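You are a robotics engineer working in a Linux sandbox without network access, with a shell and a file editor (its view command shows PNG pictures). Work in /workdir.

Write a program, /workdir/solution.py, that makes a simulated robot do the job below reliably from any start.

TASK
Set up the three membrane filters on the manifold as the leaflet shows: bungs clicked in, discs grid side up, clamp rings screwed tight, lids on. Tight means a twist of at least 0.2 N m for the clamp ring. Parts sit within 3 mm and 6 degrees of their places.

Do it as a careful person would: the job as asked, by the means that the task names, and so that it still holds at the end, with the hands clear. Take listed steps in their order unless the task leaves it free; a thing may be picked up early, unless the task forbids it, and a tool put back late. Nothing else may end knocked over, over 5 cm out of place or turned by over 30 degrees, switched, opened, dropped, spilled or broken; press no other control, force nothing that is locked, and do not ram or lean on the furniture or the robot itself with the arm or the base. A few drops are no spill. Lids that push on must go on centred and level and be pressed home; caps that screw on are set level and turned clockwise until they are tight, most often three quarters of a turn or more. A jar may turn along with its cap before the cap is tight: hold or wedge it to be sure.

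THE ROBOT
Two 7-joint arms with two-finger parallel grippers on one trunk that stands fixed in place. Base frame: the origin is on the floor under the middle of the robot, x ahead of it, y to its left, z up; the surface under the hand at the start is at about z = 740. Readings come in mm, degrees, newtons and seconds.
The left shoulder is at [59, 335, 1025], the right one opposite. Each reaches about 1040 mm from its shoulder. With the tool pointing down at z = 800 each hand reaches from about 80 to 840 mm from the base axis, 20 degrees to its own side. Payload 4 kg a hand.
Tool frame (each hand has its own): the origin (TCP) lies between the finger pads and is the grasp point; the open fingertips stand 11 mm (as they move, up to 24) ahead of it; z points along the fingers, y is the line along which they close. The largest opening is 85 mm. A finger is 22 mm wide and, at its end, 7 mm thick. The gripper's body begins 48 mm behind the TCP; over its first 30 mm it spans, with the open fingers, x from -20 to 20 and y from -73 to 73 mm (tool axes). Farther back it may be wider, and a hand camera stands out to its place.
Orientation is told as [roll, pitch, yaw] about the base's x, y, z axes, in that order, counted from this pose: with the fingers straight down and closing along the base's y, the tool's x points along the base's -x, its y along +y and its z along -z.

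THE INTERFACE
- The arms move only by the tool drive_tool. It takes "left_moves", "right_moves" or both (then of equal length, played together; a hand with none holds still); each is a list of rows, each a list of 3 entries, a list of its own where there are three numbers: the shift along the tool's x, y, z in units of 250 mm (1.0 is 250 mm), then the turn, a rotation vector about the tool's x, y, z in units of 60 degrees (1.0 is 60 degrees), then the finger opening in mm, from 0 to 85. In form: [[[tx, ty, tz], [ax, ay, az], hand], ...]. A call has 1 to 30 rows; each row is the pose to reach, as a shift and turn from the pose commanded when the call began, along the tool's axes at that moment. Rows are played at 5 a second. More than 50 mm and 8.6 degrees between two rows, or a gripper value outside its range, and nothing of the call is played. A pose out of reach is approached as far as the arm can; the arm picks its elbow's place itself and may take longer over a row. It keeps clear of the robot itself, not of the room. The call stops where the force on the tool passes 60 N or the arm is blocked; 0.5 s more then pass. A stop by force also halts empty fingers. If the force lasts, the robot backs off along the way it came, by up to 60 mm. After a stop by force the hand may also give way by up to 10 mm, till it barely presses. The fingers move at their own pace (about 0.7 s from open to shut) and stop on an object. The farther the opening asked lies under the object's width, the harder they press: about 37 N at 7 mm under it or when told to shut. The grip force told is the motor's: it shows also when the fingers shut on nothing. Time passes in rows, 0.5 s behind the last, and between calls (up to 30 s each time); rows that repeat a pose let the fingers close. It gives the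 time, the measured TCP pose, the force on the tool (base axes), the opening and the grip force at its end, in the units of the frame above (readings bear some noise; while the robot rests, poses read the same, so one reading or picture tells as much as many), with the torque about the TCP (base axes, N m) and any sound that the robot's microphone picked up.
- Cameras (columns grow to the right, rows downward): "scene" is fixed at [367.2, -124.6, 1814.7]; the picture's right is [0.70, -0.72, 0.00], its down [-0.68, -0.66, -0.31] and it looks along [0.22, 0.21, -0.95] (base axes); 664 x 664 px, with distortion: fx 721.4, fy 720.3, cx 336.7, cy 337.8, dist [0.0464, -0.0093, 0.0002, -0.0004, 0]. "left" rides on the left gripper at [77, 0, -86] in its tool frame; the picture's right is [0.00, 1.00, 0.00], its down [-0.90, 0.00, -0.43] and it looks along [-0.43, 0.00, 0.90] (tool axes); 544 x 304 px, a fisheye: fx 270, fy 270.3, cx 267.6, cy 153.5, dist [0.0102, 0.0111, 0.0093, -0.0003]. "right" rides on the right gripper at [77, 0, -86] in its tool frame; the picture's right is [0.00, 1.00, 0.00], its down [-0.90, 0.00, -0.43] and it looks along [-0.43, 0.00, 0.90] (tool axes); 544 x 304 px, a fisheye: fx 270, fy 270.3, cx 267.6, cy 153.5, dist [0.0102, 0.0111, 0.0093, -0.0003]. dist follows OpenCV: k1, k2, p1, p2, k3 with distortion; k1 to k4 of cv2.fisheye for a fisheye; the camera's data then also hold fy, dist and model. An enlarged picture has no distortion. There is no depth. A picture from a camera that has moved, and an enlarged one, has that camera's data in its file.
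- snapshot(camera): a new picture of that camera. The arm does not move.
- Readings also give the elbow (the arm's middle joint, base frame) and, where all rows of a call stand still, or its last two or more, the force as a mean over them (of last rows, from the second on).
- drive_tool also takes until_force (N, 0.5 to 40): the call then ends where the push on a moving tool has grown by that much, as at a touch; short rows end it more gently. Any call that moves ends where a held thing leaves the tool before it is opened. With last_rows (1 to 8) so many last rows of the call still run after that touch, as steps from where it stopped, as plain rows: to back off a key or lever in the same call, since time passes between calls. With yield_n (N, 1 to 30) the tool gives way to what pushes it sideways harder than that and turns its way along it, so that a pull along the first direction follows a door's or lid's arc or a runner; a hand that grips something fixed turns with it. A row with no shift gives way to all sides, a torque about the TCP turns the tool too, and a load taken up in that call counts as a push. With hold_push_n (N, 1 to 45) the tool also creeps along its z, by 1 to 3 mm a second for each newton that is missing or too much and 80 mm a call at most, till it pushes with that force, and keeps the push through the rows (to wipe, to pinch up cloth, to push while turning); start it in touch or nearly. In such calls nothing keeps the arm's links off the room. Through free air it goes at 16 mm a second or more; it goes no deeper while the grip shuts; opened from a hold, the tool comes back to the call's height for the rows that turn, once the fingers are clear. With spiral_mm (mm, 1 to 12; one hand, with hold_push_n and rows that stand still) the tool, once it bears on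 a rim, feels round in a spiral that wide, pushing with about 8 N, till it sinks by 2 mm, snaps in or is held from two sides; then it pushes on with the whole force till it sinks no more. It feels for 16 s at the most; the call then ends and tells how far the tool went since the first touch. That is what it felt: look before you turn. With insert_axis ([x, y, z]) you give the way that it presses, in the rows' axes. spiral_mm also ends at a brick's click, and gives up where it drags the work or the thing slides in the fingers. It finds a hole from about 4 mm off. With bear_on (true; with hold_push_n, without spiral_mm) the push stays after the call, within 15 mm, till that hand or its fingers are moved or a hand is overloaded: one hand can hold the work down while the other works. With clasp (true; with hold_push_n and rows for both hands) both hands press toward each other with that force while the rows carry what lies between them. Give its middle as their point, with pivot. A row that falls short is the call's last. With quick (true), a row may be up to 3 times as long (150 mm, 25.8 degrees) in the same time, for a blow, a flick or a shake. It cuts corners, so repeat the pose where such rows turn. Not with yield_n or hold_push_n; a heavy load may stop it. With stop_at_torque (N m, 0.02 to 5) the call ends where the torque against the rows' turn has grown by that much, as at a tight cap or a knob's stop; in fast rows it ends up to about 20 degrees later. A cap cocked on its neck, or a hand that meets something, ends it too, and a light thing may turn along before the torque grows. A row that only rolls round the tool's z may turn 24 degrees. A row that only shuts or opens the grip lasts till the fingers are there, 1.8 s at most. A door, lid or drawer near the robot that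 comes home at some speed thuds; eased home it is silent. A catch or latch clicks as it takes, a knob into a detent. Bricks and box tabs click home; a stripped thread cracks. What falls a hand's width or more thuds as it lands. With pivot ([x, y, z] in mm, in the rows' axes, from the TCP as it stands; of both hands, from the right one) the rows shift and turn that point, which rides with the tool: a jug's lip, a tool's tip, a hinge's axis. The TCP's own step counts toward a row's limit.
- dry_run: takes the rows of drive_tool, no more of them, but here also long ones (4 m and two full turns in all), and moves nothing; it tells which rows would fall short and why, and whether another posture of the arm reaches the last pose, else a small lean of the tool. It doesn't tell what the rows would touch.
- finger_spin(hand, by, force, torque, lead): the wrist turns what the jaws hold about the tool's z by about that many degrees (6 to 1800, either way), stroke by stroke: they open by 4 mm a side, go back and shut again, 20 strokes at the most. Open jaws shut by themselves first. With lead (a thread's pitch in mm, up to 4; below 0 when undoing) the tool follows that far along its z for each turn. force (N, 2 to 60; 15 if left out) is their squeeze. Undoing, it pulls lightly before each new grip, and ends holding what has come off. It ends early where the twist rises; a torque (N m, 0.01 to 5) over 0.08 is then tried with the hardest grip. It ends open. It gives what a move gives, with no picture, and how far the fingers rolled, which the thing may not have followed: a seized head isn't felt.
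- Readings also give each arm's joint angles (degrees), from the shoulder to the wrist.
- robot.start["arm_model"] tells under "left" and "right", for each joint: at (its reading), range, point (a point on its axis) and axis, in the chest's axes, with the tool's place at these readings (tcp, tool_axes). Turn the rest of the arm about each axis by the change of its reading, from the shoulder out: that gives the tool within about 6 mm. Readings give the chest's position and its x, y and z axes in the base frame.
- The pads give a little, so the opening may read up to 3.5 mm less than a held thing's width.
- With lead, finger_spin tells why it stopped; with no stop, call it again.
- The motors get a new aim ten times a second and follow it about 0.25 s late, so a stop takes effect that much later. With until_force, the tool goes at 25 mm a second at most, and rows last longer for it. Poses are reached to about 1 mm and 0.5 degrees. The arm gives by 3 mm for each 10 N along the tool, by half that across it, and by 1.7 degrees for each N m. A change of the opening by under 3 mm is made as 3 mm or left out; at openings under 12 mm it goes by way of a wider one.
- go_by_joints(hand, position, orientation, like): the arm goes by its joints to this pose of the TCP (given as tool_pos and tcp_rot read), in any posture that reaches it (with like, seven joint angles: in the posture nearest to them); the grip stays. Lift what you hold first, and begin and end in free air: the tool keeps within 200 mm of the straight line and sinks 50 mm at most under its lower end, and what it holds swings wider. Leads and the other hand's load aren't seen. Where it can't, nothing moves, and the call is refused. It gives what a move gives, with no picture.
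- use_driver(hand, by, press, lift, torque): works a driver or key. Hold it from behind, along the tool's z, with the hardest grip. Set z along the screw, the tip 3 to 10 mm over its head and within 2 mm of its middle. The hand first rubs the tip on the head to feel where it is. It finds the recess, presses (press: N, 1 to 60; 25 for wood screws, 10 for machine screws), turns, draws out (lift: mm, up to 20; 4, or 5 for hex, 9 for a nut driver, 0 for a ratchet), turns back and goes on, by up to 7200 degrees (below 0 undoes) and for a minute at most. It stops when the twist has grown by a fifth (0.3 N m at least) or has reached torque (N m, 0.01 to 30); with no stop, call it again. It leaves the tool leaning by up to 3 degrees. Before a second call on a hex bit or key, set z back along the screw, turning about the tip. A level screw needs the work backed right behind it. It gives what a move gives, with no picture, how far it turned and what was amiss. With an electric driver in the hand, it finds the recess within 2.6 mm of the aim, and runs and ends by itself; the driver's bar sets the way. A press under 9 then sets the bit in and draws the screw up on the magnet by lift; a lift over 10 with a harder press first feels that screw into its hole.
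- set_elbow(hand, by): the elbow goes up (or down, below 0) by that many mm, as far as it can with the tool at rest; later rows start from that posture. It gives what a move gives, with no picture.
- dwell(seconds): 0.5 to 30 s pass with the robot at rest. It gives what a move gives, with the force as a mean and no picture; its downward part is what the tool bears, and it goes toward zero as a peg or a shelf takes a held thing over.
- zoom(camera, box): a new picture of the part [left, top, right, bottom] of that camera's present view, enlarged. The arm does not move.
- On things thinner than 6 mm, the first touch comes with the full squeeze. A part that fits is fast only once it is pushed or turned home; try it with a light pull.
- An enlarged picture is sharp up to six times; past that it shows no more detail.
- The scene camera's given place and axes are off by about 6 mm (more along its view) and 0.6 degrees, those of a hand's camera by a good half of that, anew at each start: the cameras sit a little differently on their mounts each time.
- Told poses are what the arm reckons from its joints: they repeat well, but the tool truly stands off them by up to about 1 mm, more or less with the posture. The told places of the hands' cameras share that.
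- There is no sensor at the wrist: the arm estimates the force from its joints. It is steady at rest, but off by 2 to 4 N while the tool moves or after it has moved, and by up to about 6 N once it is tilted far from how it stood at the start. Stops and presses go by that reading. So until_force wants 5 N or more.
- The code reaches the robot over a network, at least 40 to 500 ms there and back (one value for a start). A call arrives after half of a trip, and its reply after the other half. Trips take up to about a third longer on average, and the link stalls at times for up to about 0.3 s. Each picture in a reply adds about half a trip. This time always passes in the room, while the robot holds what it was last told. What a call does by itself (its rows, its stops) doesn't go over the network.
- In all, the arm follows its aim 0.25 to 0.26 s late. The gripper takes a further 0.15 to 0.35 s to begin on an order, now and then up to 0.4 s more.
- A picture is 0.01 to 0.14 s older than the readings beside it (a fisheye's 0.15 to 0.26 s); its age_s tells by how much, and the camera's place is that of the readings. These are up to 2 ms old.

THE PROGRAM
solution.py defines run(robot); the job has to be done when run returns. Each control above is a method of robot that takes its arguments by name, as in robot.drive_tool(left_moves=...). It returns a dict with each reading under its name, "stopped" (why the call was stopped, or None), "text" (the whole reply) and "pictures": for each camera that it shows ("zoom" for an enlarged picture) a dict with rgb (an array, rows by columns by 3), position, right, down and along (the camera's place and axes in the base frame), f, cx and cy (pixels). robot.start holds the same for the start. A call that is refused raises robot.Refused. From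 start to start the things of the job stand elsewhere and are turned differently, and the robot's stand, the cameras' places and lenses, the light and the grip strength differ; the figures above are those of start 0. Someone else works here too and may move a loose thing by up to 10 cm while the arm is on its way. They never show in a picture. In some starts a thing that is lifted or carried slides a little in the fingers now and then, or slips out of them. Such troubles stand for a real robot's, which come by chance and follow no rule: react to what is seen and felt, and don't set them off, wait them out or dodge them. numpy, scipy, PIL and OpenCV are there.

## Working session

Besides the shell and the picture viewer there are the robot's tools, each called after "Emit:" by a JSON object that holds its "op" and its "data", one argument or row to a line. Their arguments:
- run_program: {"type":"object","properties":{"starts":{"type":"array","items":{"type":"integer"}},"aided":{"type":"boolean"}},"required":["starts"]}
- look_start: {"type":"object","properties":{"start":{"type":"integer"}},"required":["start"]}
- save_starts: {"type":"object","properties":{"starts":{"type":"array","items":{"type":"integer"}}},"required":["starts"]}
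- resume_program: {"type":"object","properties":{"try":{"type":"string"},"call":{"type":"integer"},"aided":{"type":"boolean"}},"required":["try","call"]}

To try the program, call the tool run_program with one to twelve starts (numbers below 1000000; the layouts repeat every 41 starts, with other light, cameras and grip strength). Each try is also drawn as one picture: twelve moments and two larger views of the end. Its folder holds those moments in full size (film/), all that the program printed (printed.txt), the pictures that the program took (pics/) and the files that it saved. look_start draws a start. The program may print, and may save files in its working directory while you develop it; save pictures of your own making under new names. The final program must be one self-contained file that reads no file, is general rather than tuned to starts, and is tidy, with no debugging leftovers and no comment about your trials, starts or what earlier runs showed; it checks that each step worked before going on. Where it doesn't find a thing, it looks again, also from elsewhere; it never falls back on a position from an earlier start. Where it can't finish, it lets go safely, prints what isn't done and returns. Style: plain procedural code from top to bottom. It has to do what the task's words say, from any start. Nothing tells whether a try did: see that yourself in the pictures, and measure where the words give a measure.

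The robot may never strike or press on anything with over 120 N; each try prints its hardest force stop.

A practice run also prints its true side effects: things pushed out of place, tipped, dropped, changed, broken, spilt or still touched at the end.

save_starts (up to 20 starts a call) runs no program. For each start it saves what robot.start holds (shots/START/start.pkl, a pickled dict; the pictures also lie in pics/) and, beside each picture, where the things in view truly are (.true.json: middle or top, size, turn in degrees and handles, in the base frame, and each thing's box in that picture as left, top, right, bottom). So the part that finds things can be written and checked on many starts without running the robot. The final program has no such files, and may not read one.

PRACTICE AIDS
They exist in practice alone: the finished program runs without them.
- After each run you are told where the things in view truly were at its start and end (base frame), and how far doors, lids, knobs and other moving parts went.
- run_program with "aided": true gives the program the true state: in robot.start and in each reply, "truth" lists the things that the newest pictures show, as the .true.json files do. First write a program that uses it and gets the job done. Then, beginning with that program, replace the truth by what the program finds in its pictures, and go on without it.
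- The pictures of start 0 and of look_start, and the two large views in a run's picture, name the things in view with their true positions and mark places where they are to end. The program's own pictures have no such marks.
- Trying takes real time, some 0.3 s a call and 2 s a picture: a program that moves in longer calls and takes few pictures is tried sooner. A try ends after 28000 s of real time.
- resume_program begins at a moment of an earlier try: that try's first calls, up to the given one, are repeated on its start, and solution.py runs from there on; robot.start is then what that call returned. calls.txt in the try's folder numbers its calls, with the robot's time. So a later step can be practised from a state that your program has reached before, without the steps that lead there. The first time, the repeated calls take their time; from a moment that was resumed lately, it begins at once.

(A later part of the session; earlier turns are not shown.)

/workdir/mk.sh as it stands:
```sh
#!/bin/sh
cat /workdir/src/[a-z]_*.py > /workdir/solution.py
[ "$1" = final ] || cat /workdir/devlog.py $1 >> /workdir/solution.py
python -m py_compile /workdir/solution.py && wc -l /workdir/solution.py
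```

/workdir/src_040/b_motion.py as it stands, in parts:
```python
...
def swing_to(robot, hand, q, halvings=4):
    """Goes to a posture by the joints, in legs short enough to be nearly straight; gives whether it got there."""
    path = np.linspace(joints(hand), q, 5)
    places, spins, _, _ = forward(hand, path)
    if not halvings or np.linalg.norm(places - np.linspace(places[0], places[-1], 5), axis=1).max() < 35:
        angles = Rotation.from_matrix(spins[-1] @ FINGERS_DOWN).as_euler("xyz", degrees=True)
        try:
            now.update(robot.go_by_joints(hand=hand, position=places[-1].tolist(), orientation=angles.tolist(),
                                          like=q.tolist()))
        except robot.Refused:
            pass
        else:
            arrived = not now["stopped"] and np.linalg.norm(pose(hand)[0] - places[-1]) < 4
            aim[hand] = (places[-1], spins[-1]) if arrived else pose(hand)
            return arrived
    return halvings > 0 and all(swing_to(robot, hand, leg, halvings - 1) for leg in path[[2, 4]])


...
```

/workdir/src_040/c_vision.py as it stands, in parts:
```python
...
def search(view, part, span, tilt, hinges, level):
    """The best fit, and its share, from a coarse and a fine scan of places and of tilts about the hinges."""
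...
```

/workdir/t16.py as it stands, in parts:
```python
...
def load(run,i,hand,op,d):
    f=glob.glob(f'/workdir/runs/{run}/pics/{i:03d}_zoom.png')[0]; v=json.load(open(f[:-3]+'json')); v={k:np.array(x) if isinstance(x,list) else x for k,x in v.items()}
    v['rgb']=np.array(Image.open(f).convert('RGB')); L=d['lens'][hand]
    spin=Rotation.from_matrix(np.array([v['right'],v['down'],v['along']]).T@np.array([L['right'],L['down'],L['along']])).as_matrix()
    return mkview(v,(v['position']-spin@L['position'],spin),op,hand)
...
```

View /workdir/m1.png

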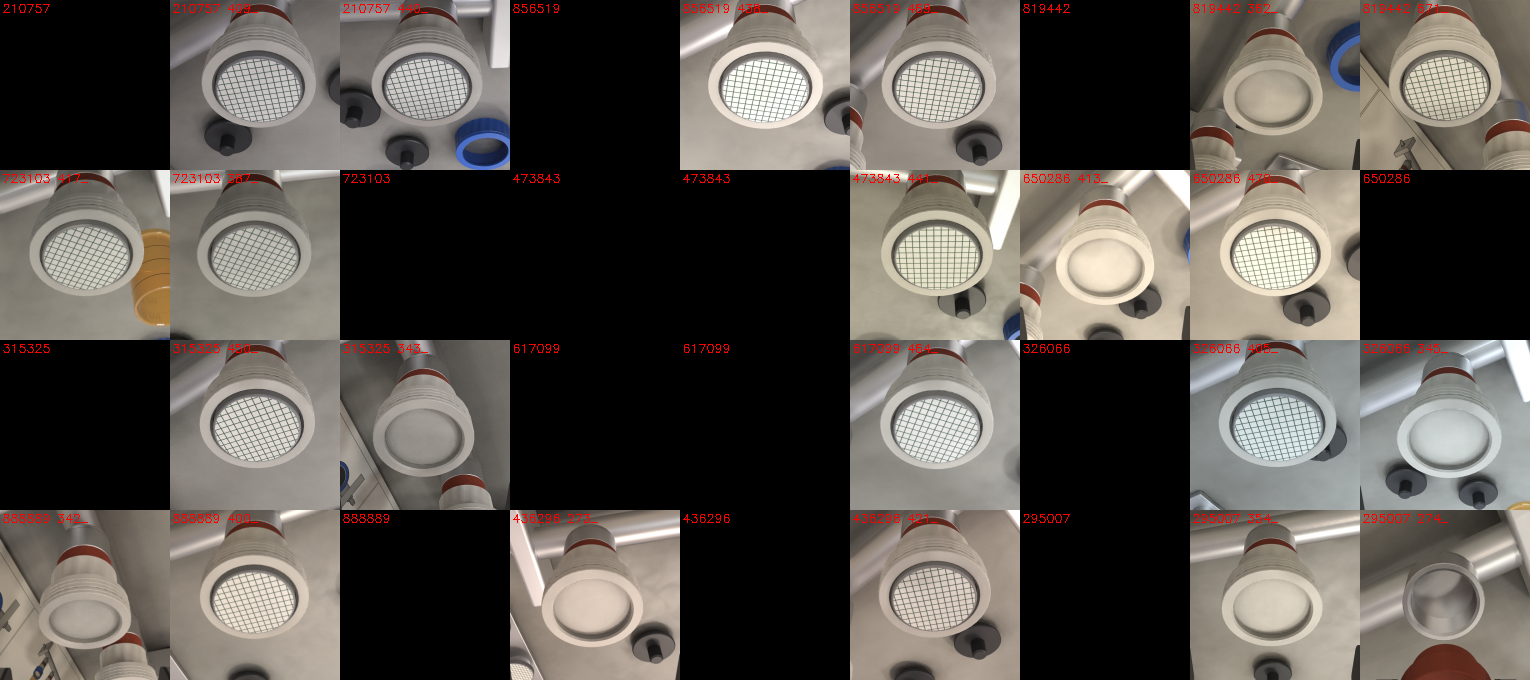

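```bash
cd /workdir; python3 - <<'E'
import glob,cv2,numpy as np,os,json
M={210757:(545,75,-87),856519:(508,170,-77),819442:(618,100,-90),723103:(532,170,81),473843:(581,128,-86),650286:(483,70,89),315325:(586,90,-84),617099:(532,211,-85),326066:(541,100,-95),888889:(548,147,96),436296:(521,65,-96),295007:(583,166,-95)}
ims=[]
for s,(x,y,a) in M.items():
    fs=sorted(glob.glob(f'runs/040_start{s}/pics/*_zoom.png'),key=lambda f:int(os.path.basename(f).split('_')[0]))
    data=[(f,cv2.imread(f),json.load(open(f[:-3]+'json'))) for f in fs]
    for k in (-1,0,1):
        P=np.array([x+95*k*np.cos(np.radians(a)),y+95*k*np.sin(np.radians(a)),856.]); best=None
        for f,im,c in data:
            d=P-np.array(c['position']); z=d@np.array(c['along'])
            if z<50: continue
            u,v=c['cx']+c['f']*(d@c['right'])/z,c['cy']+c['f']*(d@c['down'])/z; r=c['f']/z
            h,w=im.shape[:2]
            if abs(u-w/2)>w*.2 or abs(v-h/2)>h*.3: continue
            p=cv2.getRectSubPix(im,(int(16*r),int(16*r)),(u,v)); p=cv2.resize(p,(80,80)).astype(np.float32); g=p.mean(2)
            if np.mean(g<0.85*cv2.dilate(cv2.blur(g,(3,3)),np.ones((9,9))))>0.15 and np.median(g)>110 and np.median(p[...,2]-p[...,0])<45:
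                best=f,cv2.getRectSubPix(im,(int(70*r),int(70*r)),(u,v))
        im=cv2.resize(best[1],(170,170),interpolation=cv2.INTER_AREA) if best else np.zeros((170,170,3),np.uint8)
        cv2.putText(im,f"{s} {os.path.basename(best[0] if best else '')[:4]}",(2,12),0,0.4,(0,0,255),1); ims.append(im)
cv2.imwrite('m1.png',np.vstack([np.hstack(ims[i:i+9]) for i in range(0,36,9)]))
E
awk '{d=$2-p; p=$2; if(NR>=236) printf "%s%s:%.1f ", $1, substr($4,1,1), d}' runs/040_start617099/calls.txt | fold -w 4000 | head -3; python3 - <<'E'
import re,glob
# pushes heard in the logged runs: peak force while clicking a bung in
import numpy as np
pk=[]
for f in glob.glob('/workdir/runs/03[0-9]_*/**/log.txt',recursive=True):
    inside=False
    for l in open(f):
        if '> click_in' in l: inside=True; m=0
        elif '< click_in' in l: inside=False; pk.append(m)
        elif inside and ' F [' in l: m=max(m,float(re.search(r'F \[[^,]+,[^,]+, ([-0-9.]+)',l).group(1)))
print(len(pk),np.percentile([p for p in pk if p>0],[0,10,50,90,99,100]))
E
```

```text
236d:1.7 237d:0.8 238z:0.2 239d:1.6 240d:0.9 241g:1.9 242d:0.9 243z:0.2 244d:1.3 245d:0.9 246z:0.2 247d:1.1 248d:1.5 249d:0.9 250d:1.2 251d:1.7 252d:1.0 253g:2.2 254d:1.0 255d:0.9 256z:0.2 257z:0.9 258d:1.2 259d:1.2 260d:2.3 261d:1.2 262d:1.2 263d:1.3 264d:1.2 265d:0.9 266z:0.1 267d:1.9 268d:1.1 269g:5.0 270d:0.9 271d:0.9 272z:0.2 273d:1.4 274d:0.9 275z:0.1 276d:1.2 277d:1.4 278d:0.9 279d:1.8 280d:1.7 281d:1.0 282g:2.8 283g:2.9 284d:1.1 285d:0.9 286z:0.1 287z:1.2 288d:1.2 289d:1.2 290d:1.5 291d:1.9 292d:1.2 293d:1.4 294d:1.4 295d:1.1 296d:0.8 297z:0.2 298d:1.6 299g:2.0 300g:1.9 301d:1.1 302d:0.8 303z:0.2 304d:1.5 305d:0.9 306z:0.2 307d:1.1 308d:1.3 309d:1.0 310d:1.3 311d:1.6 312g:2.2 313d:0.9 314d:0.8 315z:0.2 316z:0.7 317d:1.2 318d:1.3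 319d:1.4 320d:1.2 321d:1.3 322d:1.1 323d:1.5 324d:0.8 325z:0.2 326d:1.6 327d:0.9 328g:1.9 329d:0.9 330z:0.1 331d:1.6 332d:0.8 333z:0.2 334d:1.1 335d:1.3 336d:0.8 337d:1.3 338d:1.7 339d:1.2 340d:1.5 341g:2.1 342s:0.2 343g:2.7 344s:0.2 345g:2.3 346s:0.2 347g:1.9 348s:0.2 349g:2.4 350s:0.2 351g:3.6 352s:0.1 353g:1.9 354s:0.3 355g:3.4 356s:0.1 357g:2.2 358s:0.2 359d:26.5 360g:2.1 361d:0.9 362z:0.2 363d:1.6 364d:0.9 365z:0.1 366d:1.7 367z:0.1 368d:1.6 369g:4.4 370d:0.8 371z:0.2 372d:2.4 373d:0.9 374z:0.2 375d:1.3 376d:1.8 377d:0.9 378d:1.5 379d:1.8 380g:3.7 381d:0.8 382d:0.9 383z:0.1 384z:0.7 385d:1.2 386d:1.3 387d:1.4 388d:1.1 389d:1.3 390d:1.1 391d:1.3 392d:0.9 393z:0.1 394d:1.6 395d:0.9 396g:1.8 397g:1.9 398d:0.9 399z:0.1 400d:1.6 401d:0.8 402z:0.1 403d:1.1 404d:1.3 405d:0.8 406d:1.3 407d:1.7 408g:2.4 409g:2.4 410d:1.1 411d:0.8 412z:0.2 413z:0.6 414d:1.0 415d:1.3 416d:1.3 417d:1.3 418d:1.0 419d:1.1 420d:1.3 421d:0.8 422z:0.2 423d:1.3 424d:0.8 425g:2.4 426d:1.0 427z:0.1 428d:1.3 429d:0.9 430z:0.2 431d:1.0 432d:1.9 433d:0.9 434d:1.9 435d:1.6 436d:0.9 437g:1.8 438g:1.7 439d:1.3 440d:0.8 441z:0.2 442z:0.7 443d:1.2 444d:1.2 445d:1.3 446d:1.2 447d:1.2 448d:1.5 449d:1.3 450d:0.8 451z:0.2 452d:1.5 453d:0.9 454g:2.0 455g:2.1 456d:0.8 457z:0.2 458d:1.3 459d:1.0 460z:0.2 461d:1.2 462d:1.8 463d:0.9 464d:1.3 465d:1.4 466d:1.4 467d:1.7 468g:2.6 469g:2.4 470s:0.2 471g:2.7 472s:0.2 473g:2.2 474s:0.2 475g:1.9 476s:0.1 477g:2.4 478s:0.1 479g:3.6 480s:0.1 481g:1.9 482s:0.2 483g:3.4 484s:0.2 485g:2.4 486s:0.1 487d:8.3 488g:2.1 489d:0.9 490z:0.1 491d:2.3 492d:0.8 493z:0.2 494d:2.1 495z:0.1 496d:1.7 497g:1.9 498g:2.0 499d:0.9 500z:0.1 501d:3.4 502d:0.9 503z:0.2 504d:2.3 505d:1.9 506d:0.8 507d:1.5 508d:1.7 509g:2.0 510g:2.0 511d:0.9 512d:0.8 513z:0.3 514z:0.7 515d:1.2 516d:1.3 517d:1.3 518d:1.2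 519d:1.3 520d:1.5 521d:1.3 522d:0.9 523z:0.1 524d:1.5 525d:0.9 526g:1.9 527g:1.8 528d:0.9 529z:0.2 530d:3.2 531d:0.9 532z:0.3 533d:2.5 534d:1.9 535d:0.9 536d:1.7 537d:1.7 538g:2.5 539d:1.0 540d:0.9 541z:0.1 542z:0.7 543d:1.2 544d:1.3 545d:1.4 546d:1.2 547d:1.1 548d:1.5 549d:1.2 550d:1.0 551z:0.1 552d:1.7 553d:0.9 554g:2.5 555d:1.1 556d:0.9 557z:0.2 558d:1.5 559d:0.8 560z:0.2 561d:1.2 562d:1.5 563d:0.9 564d:1.2 565d:1.7 566d:1.2 567g:2.5 568d:1.0 569d:0.9 570z:0.2 571z:0.6 572d:1.2 573d:2.1 574d:3.2 575d:1.2 576d:1.5 577d:1.8 578d:1.4 579d:0.8 580z:0.2 581d:1.7 582d:1.2 583g:3.1 584g:3.1 585g:2.8 586g:2.8 587g:2.8 588d:1.3 589g:3.1 590d:0.9 591z:0.1 592d:1.9 593d:2.4 594d:1.9 595d:0.9 596d:3.5 597d:1.9 598d:3.8 599d:1.3 600d:4.0 601d:1.3 602d:3.9 603d:1.3 604d:4.0 605d:1.3 606d:3.9 607d:0.8 608d:4.1 609d:1.2 610d:3.9 611d:1.3 612d:4.1 613d:2.0 614d:3.9 615d:1.2 616d:4.1 617d:2.0 618d:4.0 619d:1.2 620d:4.1 621d:1.2 622d:3.9 623d:1.3 624d:4.0 625d:1.8 626d:3.8 627d:1.8 628d:4.0 629d:1.5 630d:4.3 631d:1.7 632d:1.9 633d:1.2 634d:1.9 635d:0.8 636z:0.2 637g:7.7 638d:1.7 639g:2.9 640g:2.8 641g:2.8 642g:2.7 643g:1.6 644d:1.2 645g:2.5 646g:2.3 647d:0.9 648z:0.2 649d:1.5 650d:0.9 651z:0.1 652d:1.1 653d:1.5 654d:0.9 655d:1.9 656d:1.8 657d:1.7 658g:2.6 659d:1.0 660d:1.6 661z:0.3 662z:0.7 663d:1.2 664d:2.1 665d:3.2 666d:1.2 667d:1.2 668d:1.9 669d:1.3 670d:0.9 671z:0.2 672d:1.7 673g:3.0 674g:2.9 675g:2.9 676g:2.8 677g:2.8 678d:1.7 679g:3.0 680
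d:1.1 681z:0.2 682d:1.8 683d:2.7 684d:2.2 685d:0.8 686d:3.5 687d:1.5 688d:3.9 689d:1.3 690d:4.0 691d:2.0 692d:3.9 693d:1.3 694d:4.0 695d:1.3 696d:3.9 697d:1.2 698d:4.1 699d:1.4 700d:3.9 701d:1.3 702d:4.0 703d:1.3 704d:3.8 705d:1.5 706d:4.4 707d:2.0 708d:3.8 709d:1.3 710d:4.0 711d:1.5 712d:3.9 713d:1.3 714d:4.0 715d:1.3 716d:3.9 717d:1.2 718d:4.1 719d:1.5 720d:4.0 721d:1.2 722d:1.9 723d:1.3 724d:1.8 725d:0.9 726z:0.1 727g:7.2 728d:1.7 729g:2.8 730g:2.9 731g:2.8 732g:2.8 733g:1.3 734g:1.4 735d:1.3 736g:2.2 737g:2.3 738d:0.9 739z:0.1 740d:1.5 741d:0.9 742z:0.2 743d:1.1 744d:1.4 745d:0.9 746d:1.9 747d:1.6 748g:3.5 749d:1.1 750d:0.9 751z:0.2 752z:0.8 753d:1.2 754d:2.0 755d:3.4 756d:0.9 757d:1.7 758d:1.8 759d:1.4 760d:1.0 761z:0.2 762d:1.9 763g:1.3 764d:1.2 765g:3.0 766g:2.9 767g:3.0 768g:3.0 769d:1.9 770g:1.9 771g:2.0 772d:0.9 773z:0.2 774d:1.8 775d:2.8 776d:1.3 777d:0.8 778d:3.5 779d:1.3 780d:3.8 781d:1.3 782d:4.0 783d:1.3 784d:3.8 785d:1.4 786d:4.1 787d:1.2 788d:3.9 789d:1.2 790d:4.1 791d:1.9 792d:3.9 793d:1.1 794d:4.1 795d:1.2 796d:3.9 797d:1.3 798d:4.2 799d:1.9 800d:3.9 801d:1.8 802d:4.2 803d:1.3 804d:3.9 805d:1.2 806d:4.1 807d:2.0 808d:3.8 809d:1.3 810d:4.1 811d:1.3 812d:3.9 813d:1.3 814d:1.8 815d:1.3 816d:1.6 817d:0.9 818z:0.2 819g:3.9 820g:3.6 821d:1.8 822g:2.9 823g:2.9 824g:2.9 825g:2.9 826g:1.1 827d:1.7 828g:2.1 829g:2.2 830d:0.8 831d:0.9 832z:0.2 833d:1.5 834d:0.9 835z:0.1 836d:1.1 837d:1.4 838d:0.9 839d:1.4 840d:1.8 841d:1.0 842g:3.0 843d:1.1 844d:0.8 845z:0.2 846z:0.9 847d:1.0 848d:1.2 849d:1.8 850d:1.2 851d:1.3 852d:1.2 853d:1.5 854d:0.9 855z:0.2 856d:2.3 857d:1.1 858g:2.1 859g:2.1 860d:0.9 861z:0.1 862d:1.6 863d:0.9 864z:0.2 865d:1.1 866d:1.5 867d:0.8 868d:1.9 869d:1.8 870d:1.0 871g:3.2 872d:1.0 873d:0.9 874z:0.2 875z:1.0 876d:1.1 877d:1.3 878d:1.8 879d:1.2 880d:1.2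 881d:1.3 882d:1.6 883d:0.9 884z:0.2 885d:1.9 886d:0.9 887g:3.6 888d:0.9 889d:0.9 890z:0.2 891g:1.4 892d:0.9 893z:0.1 894d:1.6 895d:0.9 896z:0.1 897d:1.2 898d:1.4 899d:0.9 900d:1.6 901d:1.8 902g:2.6 903g:2.7 904d:1.1 905d:0.9 906z:0.2 907z:0.8 908d:1.0 909d:1.3 910d:1.5 911d:1.6 912d:1.3 913d:1.5 914d:0.9 915z:0.1 916g:2.5 917d:0.8 918z:0.2 919g:1.6 920d:0.9 921z:0.2 922g:2.2 923d:1.7 924z:0.1 925g:2.0 926g:1.7 110 [18.7   25.06  37.15  43.92  48.792 48.9  ]
```

View /workdir/m1.png

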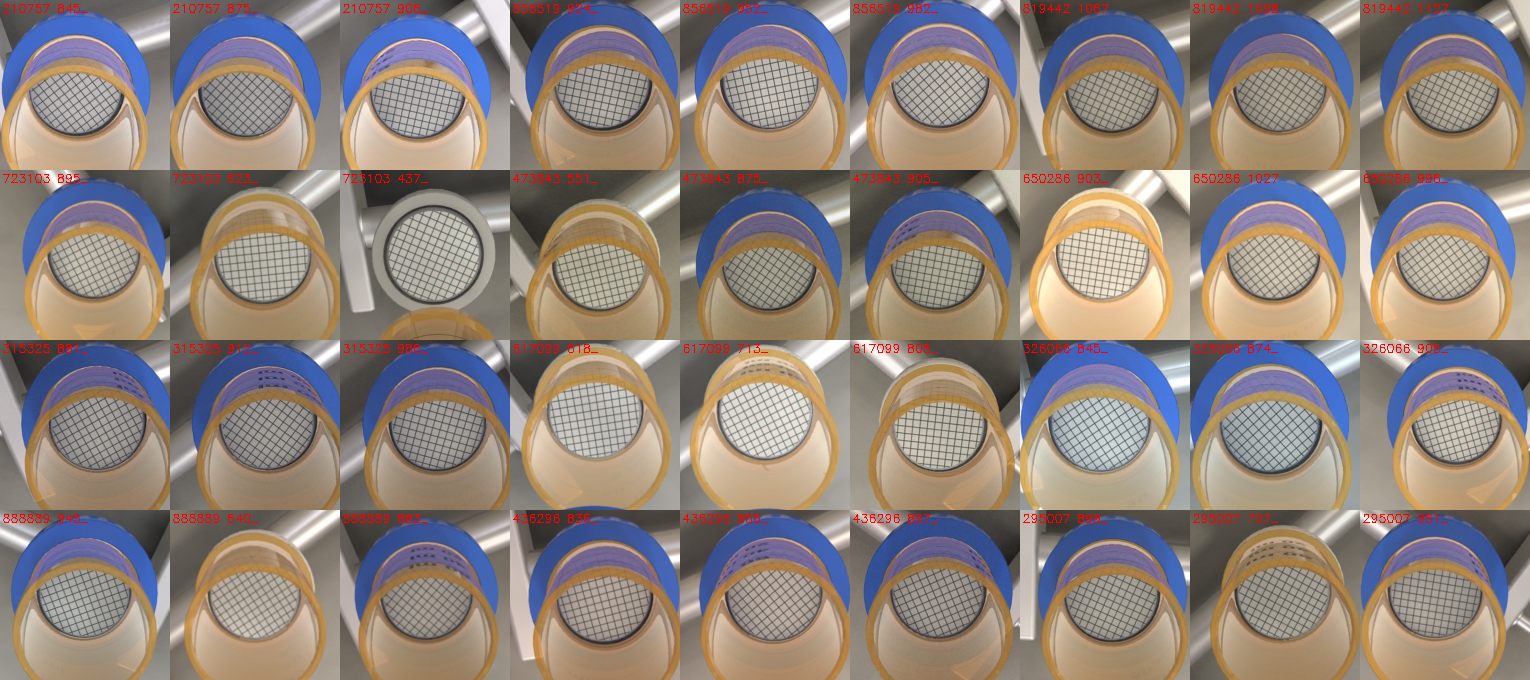

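```bash
cd /workdir; cp solution.py final_040.py; cmp final_040.py runs/040_start617099/solution.py && echo same; cat > solution.py <<'E'
def run(robot):
    s = robot.start
    print(s["stopped"], s["t"], {k: s[k] for k in s if any(w in k for w in ("tool_pos", "wrist_force", "opening", "finger_force"))})
E
```

```text
same
```

Emit:
{"op": "resume_program", "data": {
  "try": "040_start617099",
  "call": 607
}}

```text
start 617099: the program ran to its end; ended at 888 s after 0 calls; force stops 1, the hardest at 60 N; side effects: mf ring0 is still touched; mf holder1 is still touched; picture: runs/041_start617099/film.png
truly, at the start (base frame, mm): filter manifold middle [532.0, 211.0, 774.0], turned -85.0 degrees; filter holder middle [530.0, 565.0, 769.0], turned 79.0 degrees; membrane disc middle [270.0, 400.0, 758.0], turned -97.0 degrees; filter funnel middle [263.0, 15.0, 772.0], turned -127.0 degrees; funnel lid middle [253.0, 215.0, 754.0], turned 178.0 degrees; filter holder middle [408.0, 197.0, 769.0], turned 88.0 degrees; membrane disc middle [342.0, 392.0, 758.0], turned -97.0 degrees; filter funnel middle [268.0, -94.0, 772.0], turned 7.0 degrees; funnel lid middle [325.0, 214.0, 754.0], turned 54.0 degrees; filter holder middle [541.0, 476.0, 769.0], turned -89.0 degrees; membrane disc middle [413.0, 383.0, 758.0], turned -97.0 degrees; filter funnel middle [461.0, -42.0, 772.0], turned -131.0 degrees; funnel lid middle [357.0, 302.0, 754.0], turned -149.0 degrees; rubber bung middle [400.0, 544.0, 753.0], turned -164.0 degrees; clamp ring middle [360.0, 95.0, 750.0], turned 136.0 degrees; rubber bung middle [283.0, 99.0, 753.0], turned 74.0 degrees
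truly, at the end (base frame, mm): filter manifold middle [532.0, 211.0, 774.0], turned -85.0 degrees; filter holder middle [541.0, 116.0, 825.0], turned 123.0 degrees; membrane disc middle [540.0, 116.0, 853.0], turned -141.0 degrees; filter funnel middle [541.0, 116.0, 886.0], turned -120.0 degrees; funnel lid middle [253.0, 215.0, 754.0], turned 178.0 degrees; filter holder middle [524.0, 305.0, 825.0], turned 103.0 degrees; membrane disc middle [533.0, 210.0, 853.0], turned -4.0 degrees; filter funnel middle [533.0, 211.0, 886.0], turned 52.0 degrees; funnel lid middle [325.0, 214.0, 754.0], turned 54.0 degrees; filter holder middle [533.0, 211.0, 825.0], turned -119.0 degrees; membrane disc middle [524.0, 305.0, 853.0], turned -112.0 degrees; filter funnel middle [524.0, 305.0, 886.0], turned 158.0 degrees; funnel lid middle [357.0, 302.0, 754.0], turned -149.0 degrees; rubber bung middle [540.0, 116.0, 807.0], turned -150.0 degrees; clamp ring middle [525.0, 305.0, 857.0], turned 125.0 degrees; rubber bung middle [532.0, 211.0, 807.0], turned 119.0 degrees
stopped in row 1 (left hand): the force on the tool passed its limit at 60 N (the readings are from after the stop); the commanded pose is now the measured one 888.2 {'left_tool_pos': [524.4, 304.6, 876.8], 'left_wrist_force': [-0.2, 0.7, 0.4], 'left_opening': 65.6, 'left_finger_force': 1.8, 'right_tool_pos': [511.8, 301.8, 826.3], 'right_wrist_force': [0.2, 0.1, -1.9], 'right_opening': 39.7, 'right_finger_force': 32.8}
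```

View /workdir/runs/041_start617099/film.png

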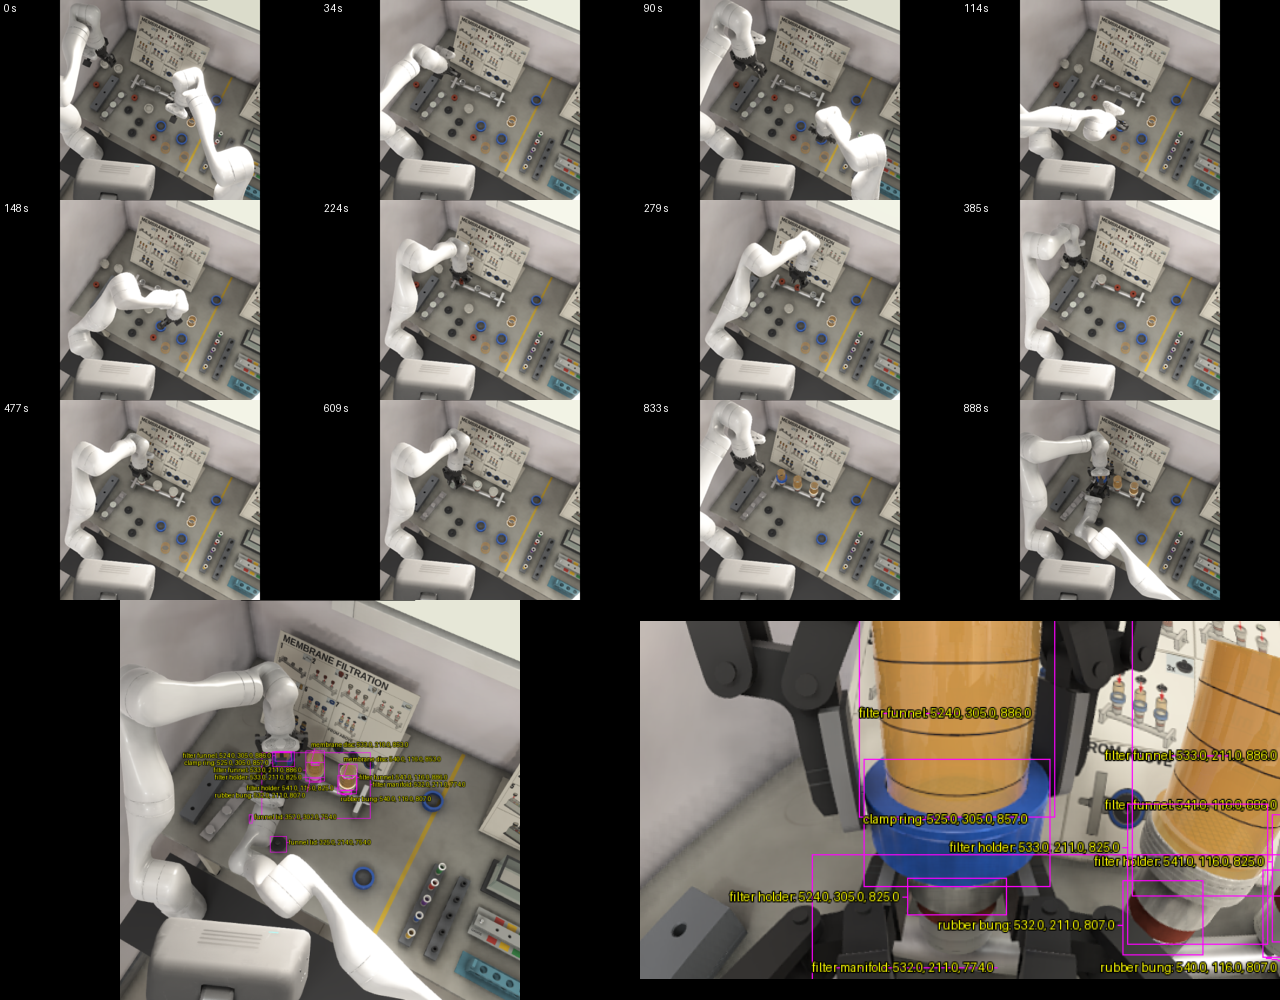

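Emit:
{"op": "resume_program", "data": {
  "try": "040_start617099",
  "call": 606
}}

```text
start 617099: the program ran to its end; ended at 887 s after 0 calls; force stops 0; side effects: mf ring0 is still touched; mf holder1 is still touched; mf funnel2 is still touched; picture: runs/042_start617099/film.png
truly, at the start (base frame, mm): filter manifold middle [532.0, 211.0, 774.0], turned -85.0 degrees; filter holder middle [530.0, 565.0, 769.0], turned 79.0 degrees; membrane disc middle [270.0, 400.0, 758.0], turned -97.0 degrees; filter funnel middle [263.0, 15.0, 772.0], turned -127.0 degrees; funnel lid middle [253.0, 215.0, 754.0], turned 178.0 degrees; filter holder middle [408.0, 197.0, 769.0], turned 88.0 degrees; membrane disc middle [342.0, 392.0, 758.0], turned -97.0 degrees; filter funnel middle [268.0, -94.0, 772.0], turned 7.0 degrees; funnel lid middle [325.0, 214.0, 754.0], turned 54.0 degrees; filter holder middle [541.0, 476.0, 769.0], turned -89.0 degrees; membrane disc middle [413.0, 383.0, 758.0], turned -97.0 degrees; filter funnel middle [461.0, -42.0, 772.0], turned -131.0 degrees; funnel lid middle [357.0, 302.0, 754.0], turned -149.0 degrees; rubber bung middle [400.0, 544.0, 753.0], turned -164.0 degrees; clamp ring middle [360.0, 95.0, 750.0], turned 136.0 degrees; rubber bung middle [283.0, 99.0, 753.0], turned 74.0 degrees
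truly, at the end (base frame, mm): filter manifold middle [532.0, 211.0, 774.0], turned -85.0 degrees; filter holder middle [541.0, 116.0, 825.0], turned 123.0 degrees; membrane disc middle [540.0, 116.0, 853.0], turned -141.0 degrees; filter funnel middle [541.0, 116.0, 886.0], turned -120.0 degrees; funnel lid middle [253.0, 215.0, 754.0], turned 178.0 degrees; filter holder middle [524.0, 305.0, 825.0], turned 103.0 degrees; membrane disc middle [532.0, 210.0, 853.0], turned -4.0 degrees; filter funnel middle [533.0, 211.0, 886.0], turned 52.0 degrees; funnel lid middle [325.0, 214.0, 754.0], turned 54.0 degrees; filter holder middle [533.0, 211.0, 825.0], turned -119.0 degrees; membrane disc middle [524.0, 306.0, 853.0], turned -112.0 degrees; filter funnel middle [525.0, 306.0, 886.0], turned 166.0 degrees; funnel lid middle [357.0, 302.0, 754.0], turned -149.0 degrees; rubber bung middle [540.0, 116.0, 807.0], turned -150.0 degrees; clamp ring middle [524.0, 305.0, 857.0], turned 126.0 degrees; rubber bung middle [532.0, 211.0, 807.0], turned 119.0 degrees
None 887.4 {'left_tool_pos': [524.2, 305.3, 875.9], 'left_wrist_force': [0.8, 1.2, -0.2], 'left_opening': 57.9, 'left_finger_force': 32.9, 'right_tool_pos': [512.1, 301.6, 826.2], 'right_wrist_force': [-0.4, -0.4, -2.5], 'right_opening': 39.7, 'right_finger_force': 32.7}
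```

```bash
cd /workdir; ./mk.sh final; cmp solution.py runs/040_start617099/solution.py && echo "identical to the tested program"; python3 - <<'E'
import random
out=[];res={17, 29, 16, 27, 6, 26, 35, 8, 34, 9, 15, 12}
while len(out)<12:
    n=random.randrange(10000,999999)
    if n%41 not in res: res.add(n%41); out.append(n)
print(out,[n%41 for n in out])
E
```

```text
1697 /workdir/solution.py
identical to the tested program
[906043, 936640, 863329, 353351, 788508, 842611, 508767, 588542, 947220, 389806, 671151, 994421] [25, 36, 33, 13, 37, 20, 39, 28, 38, 19, 22, 7]
```

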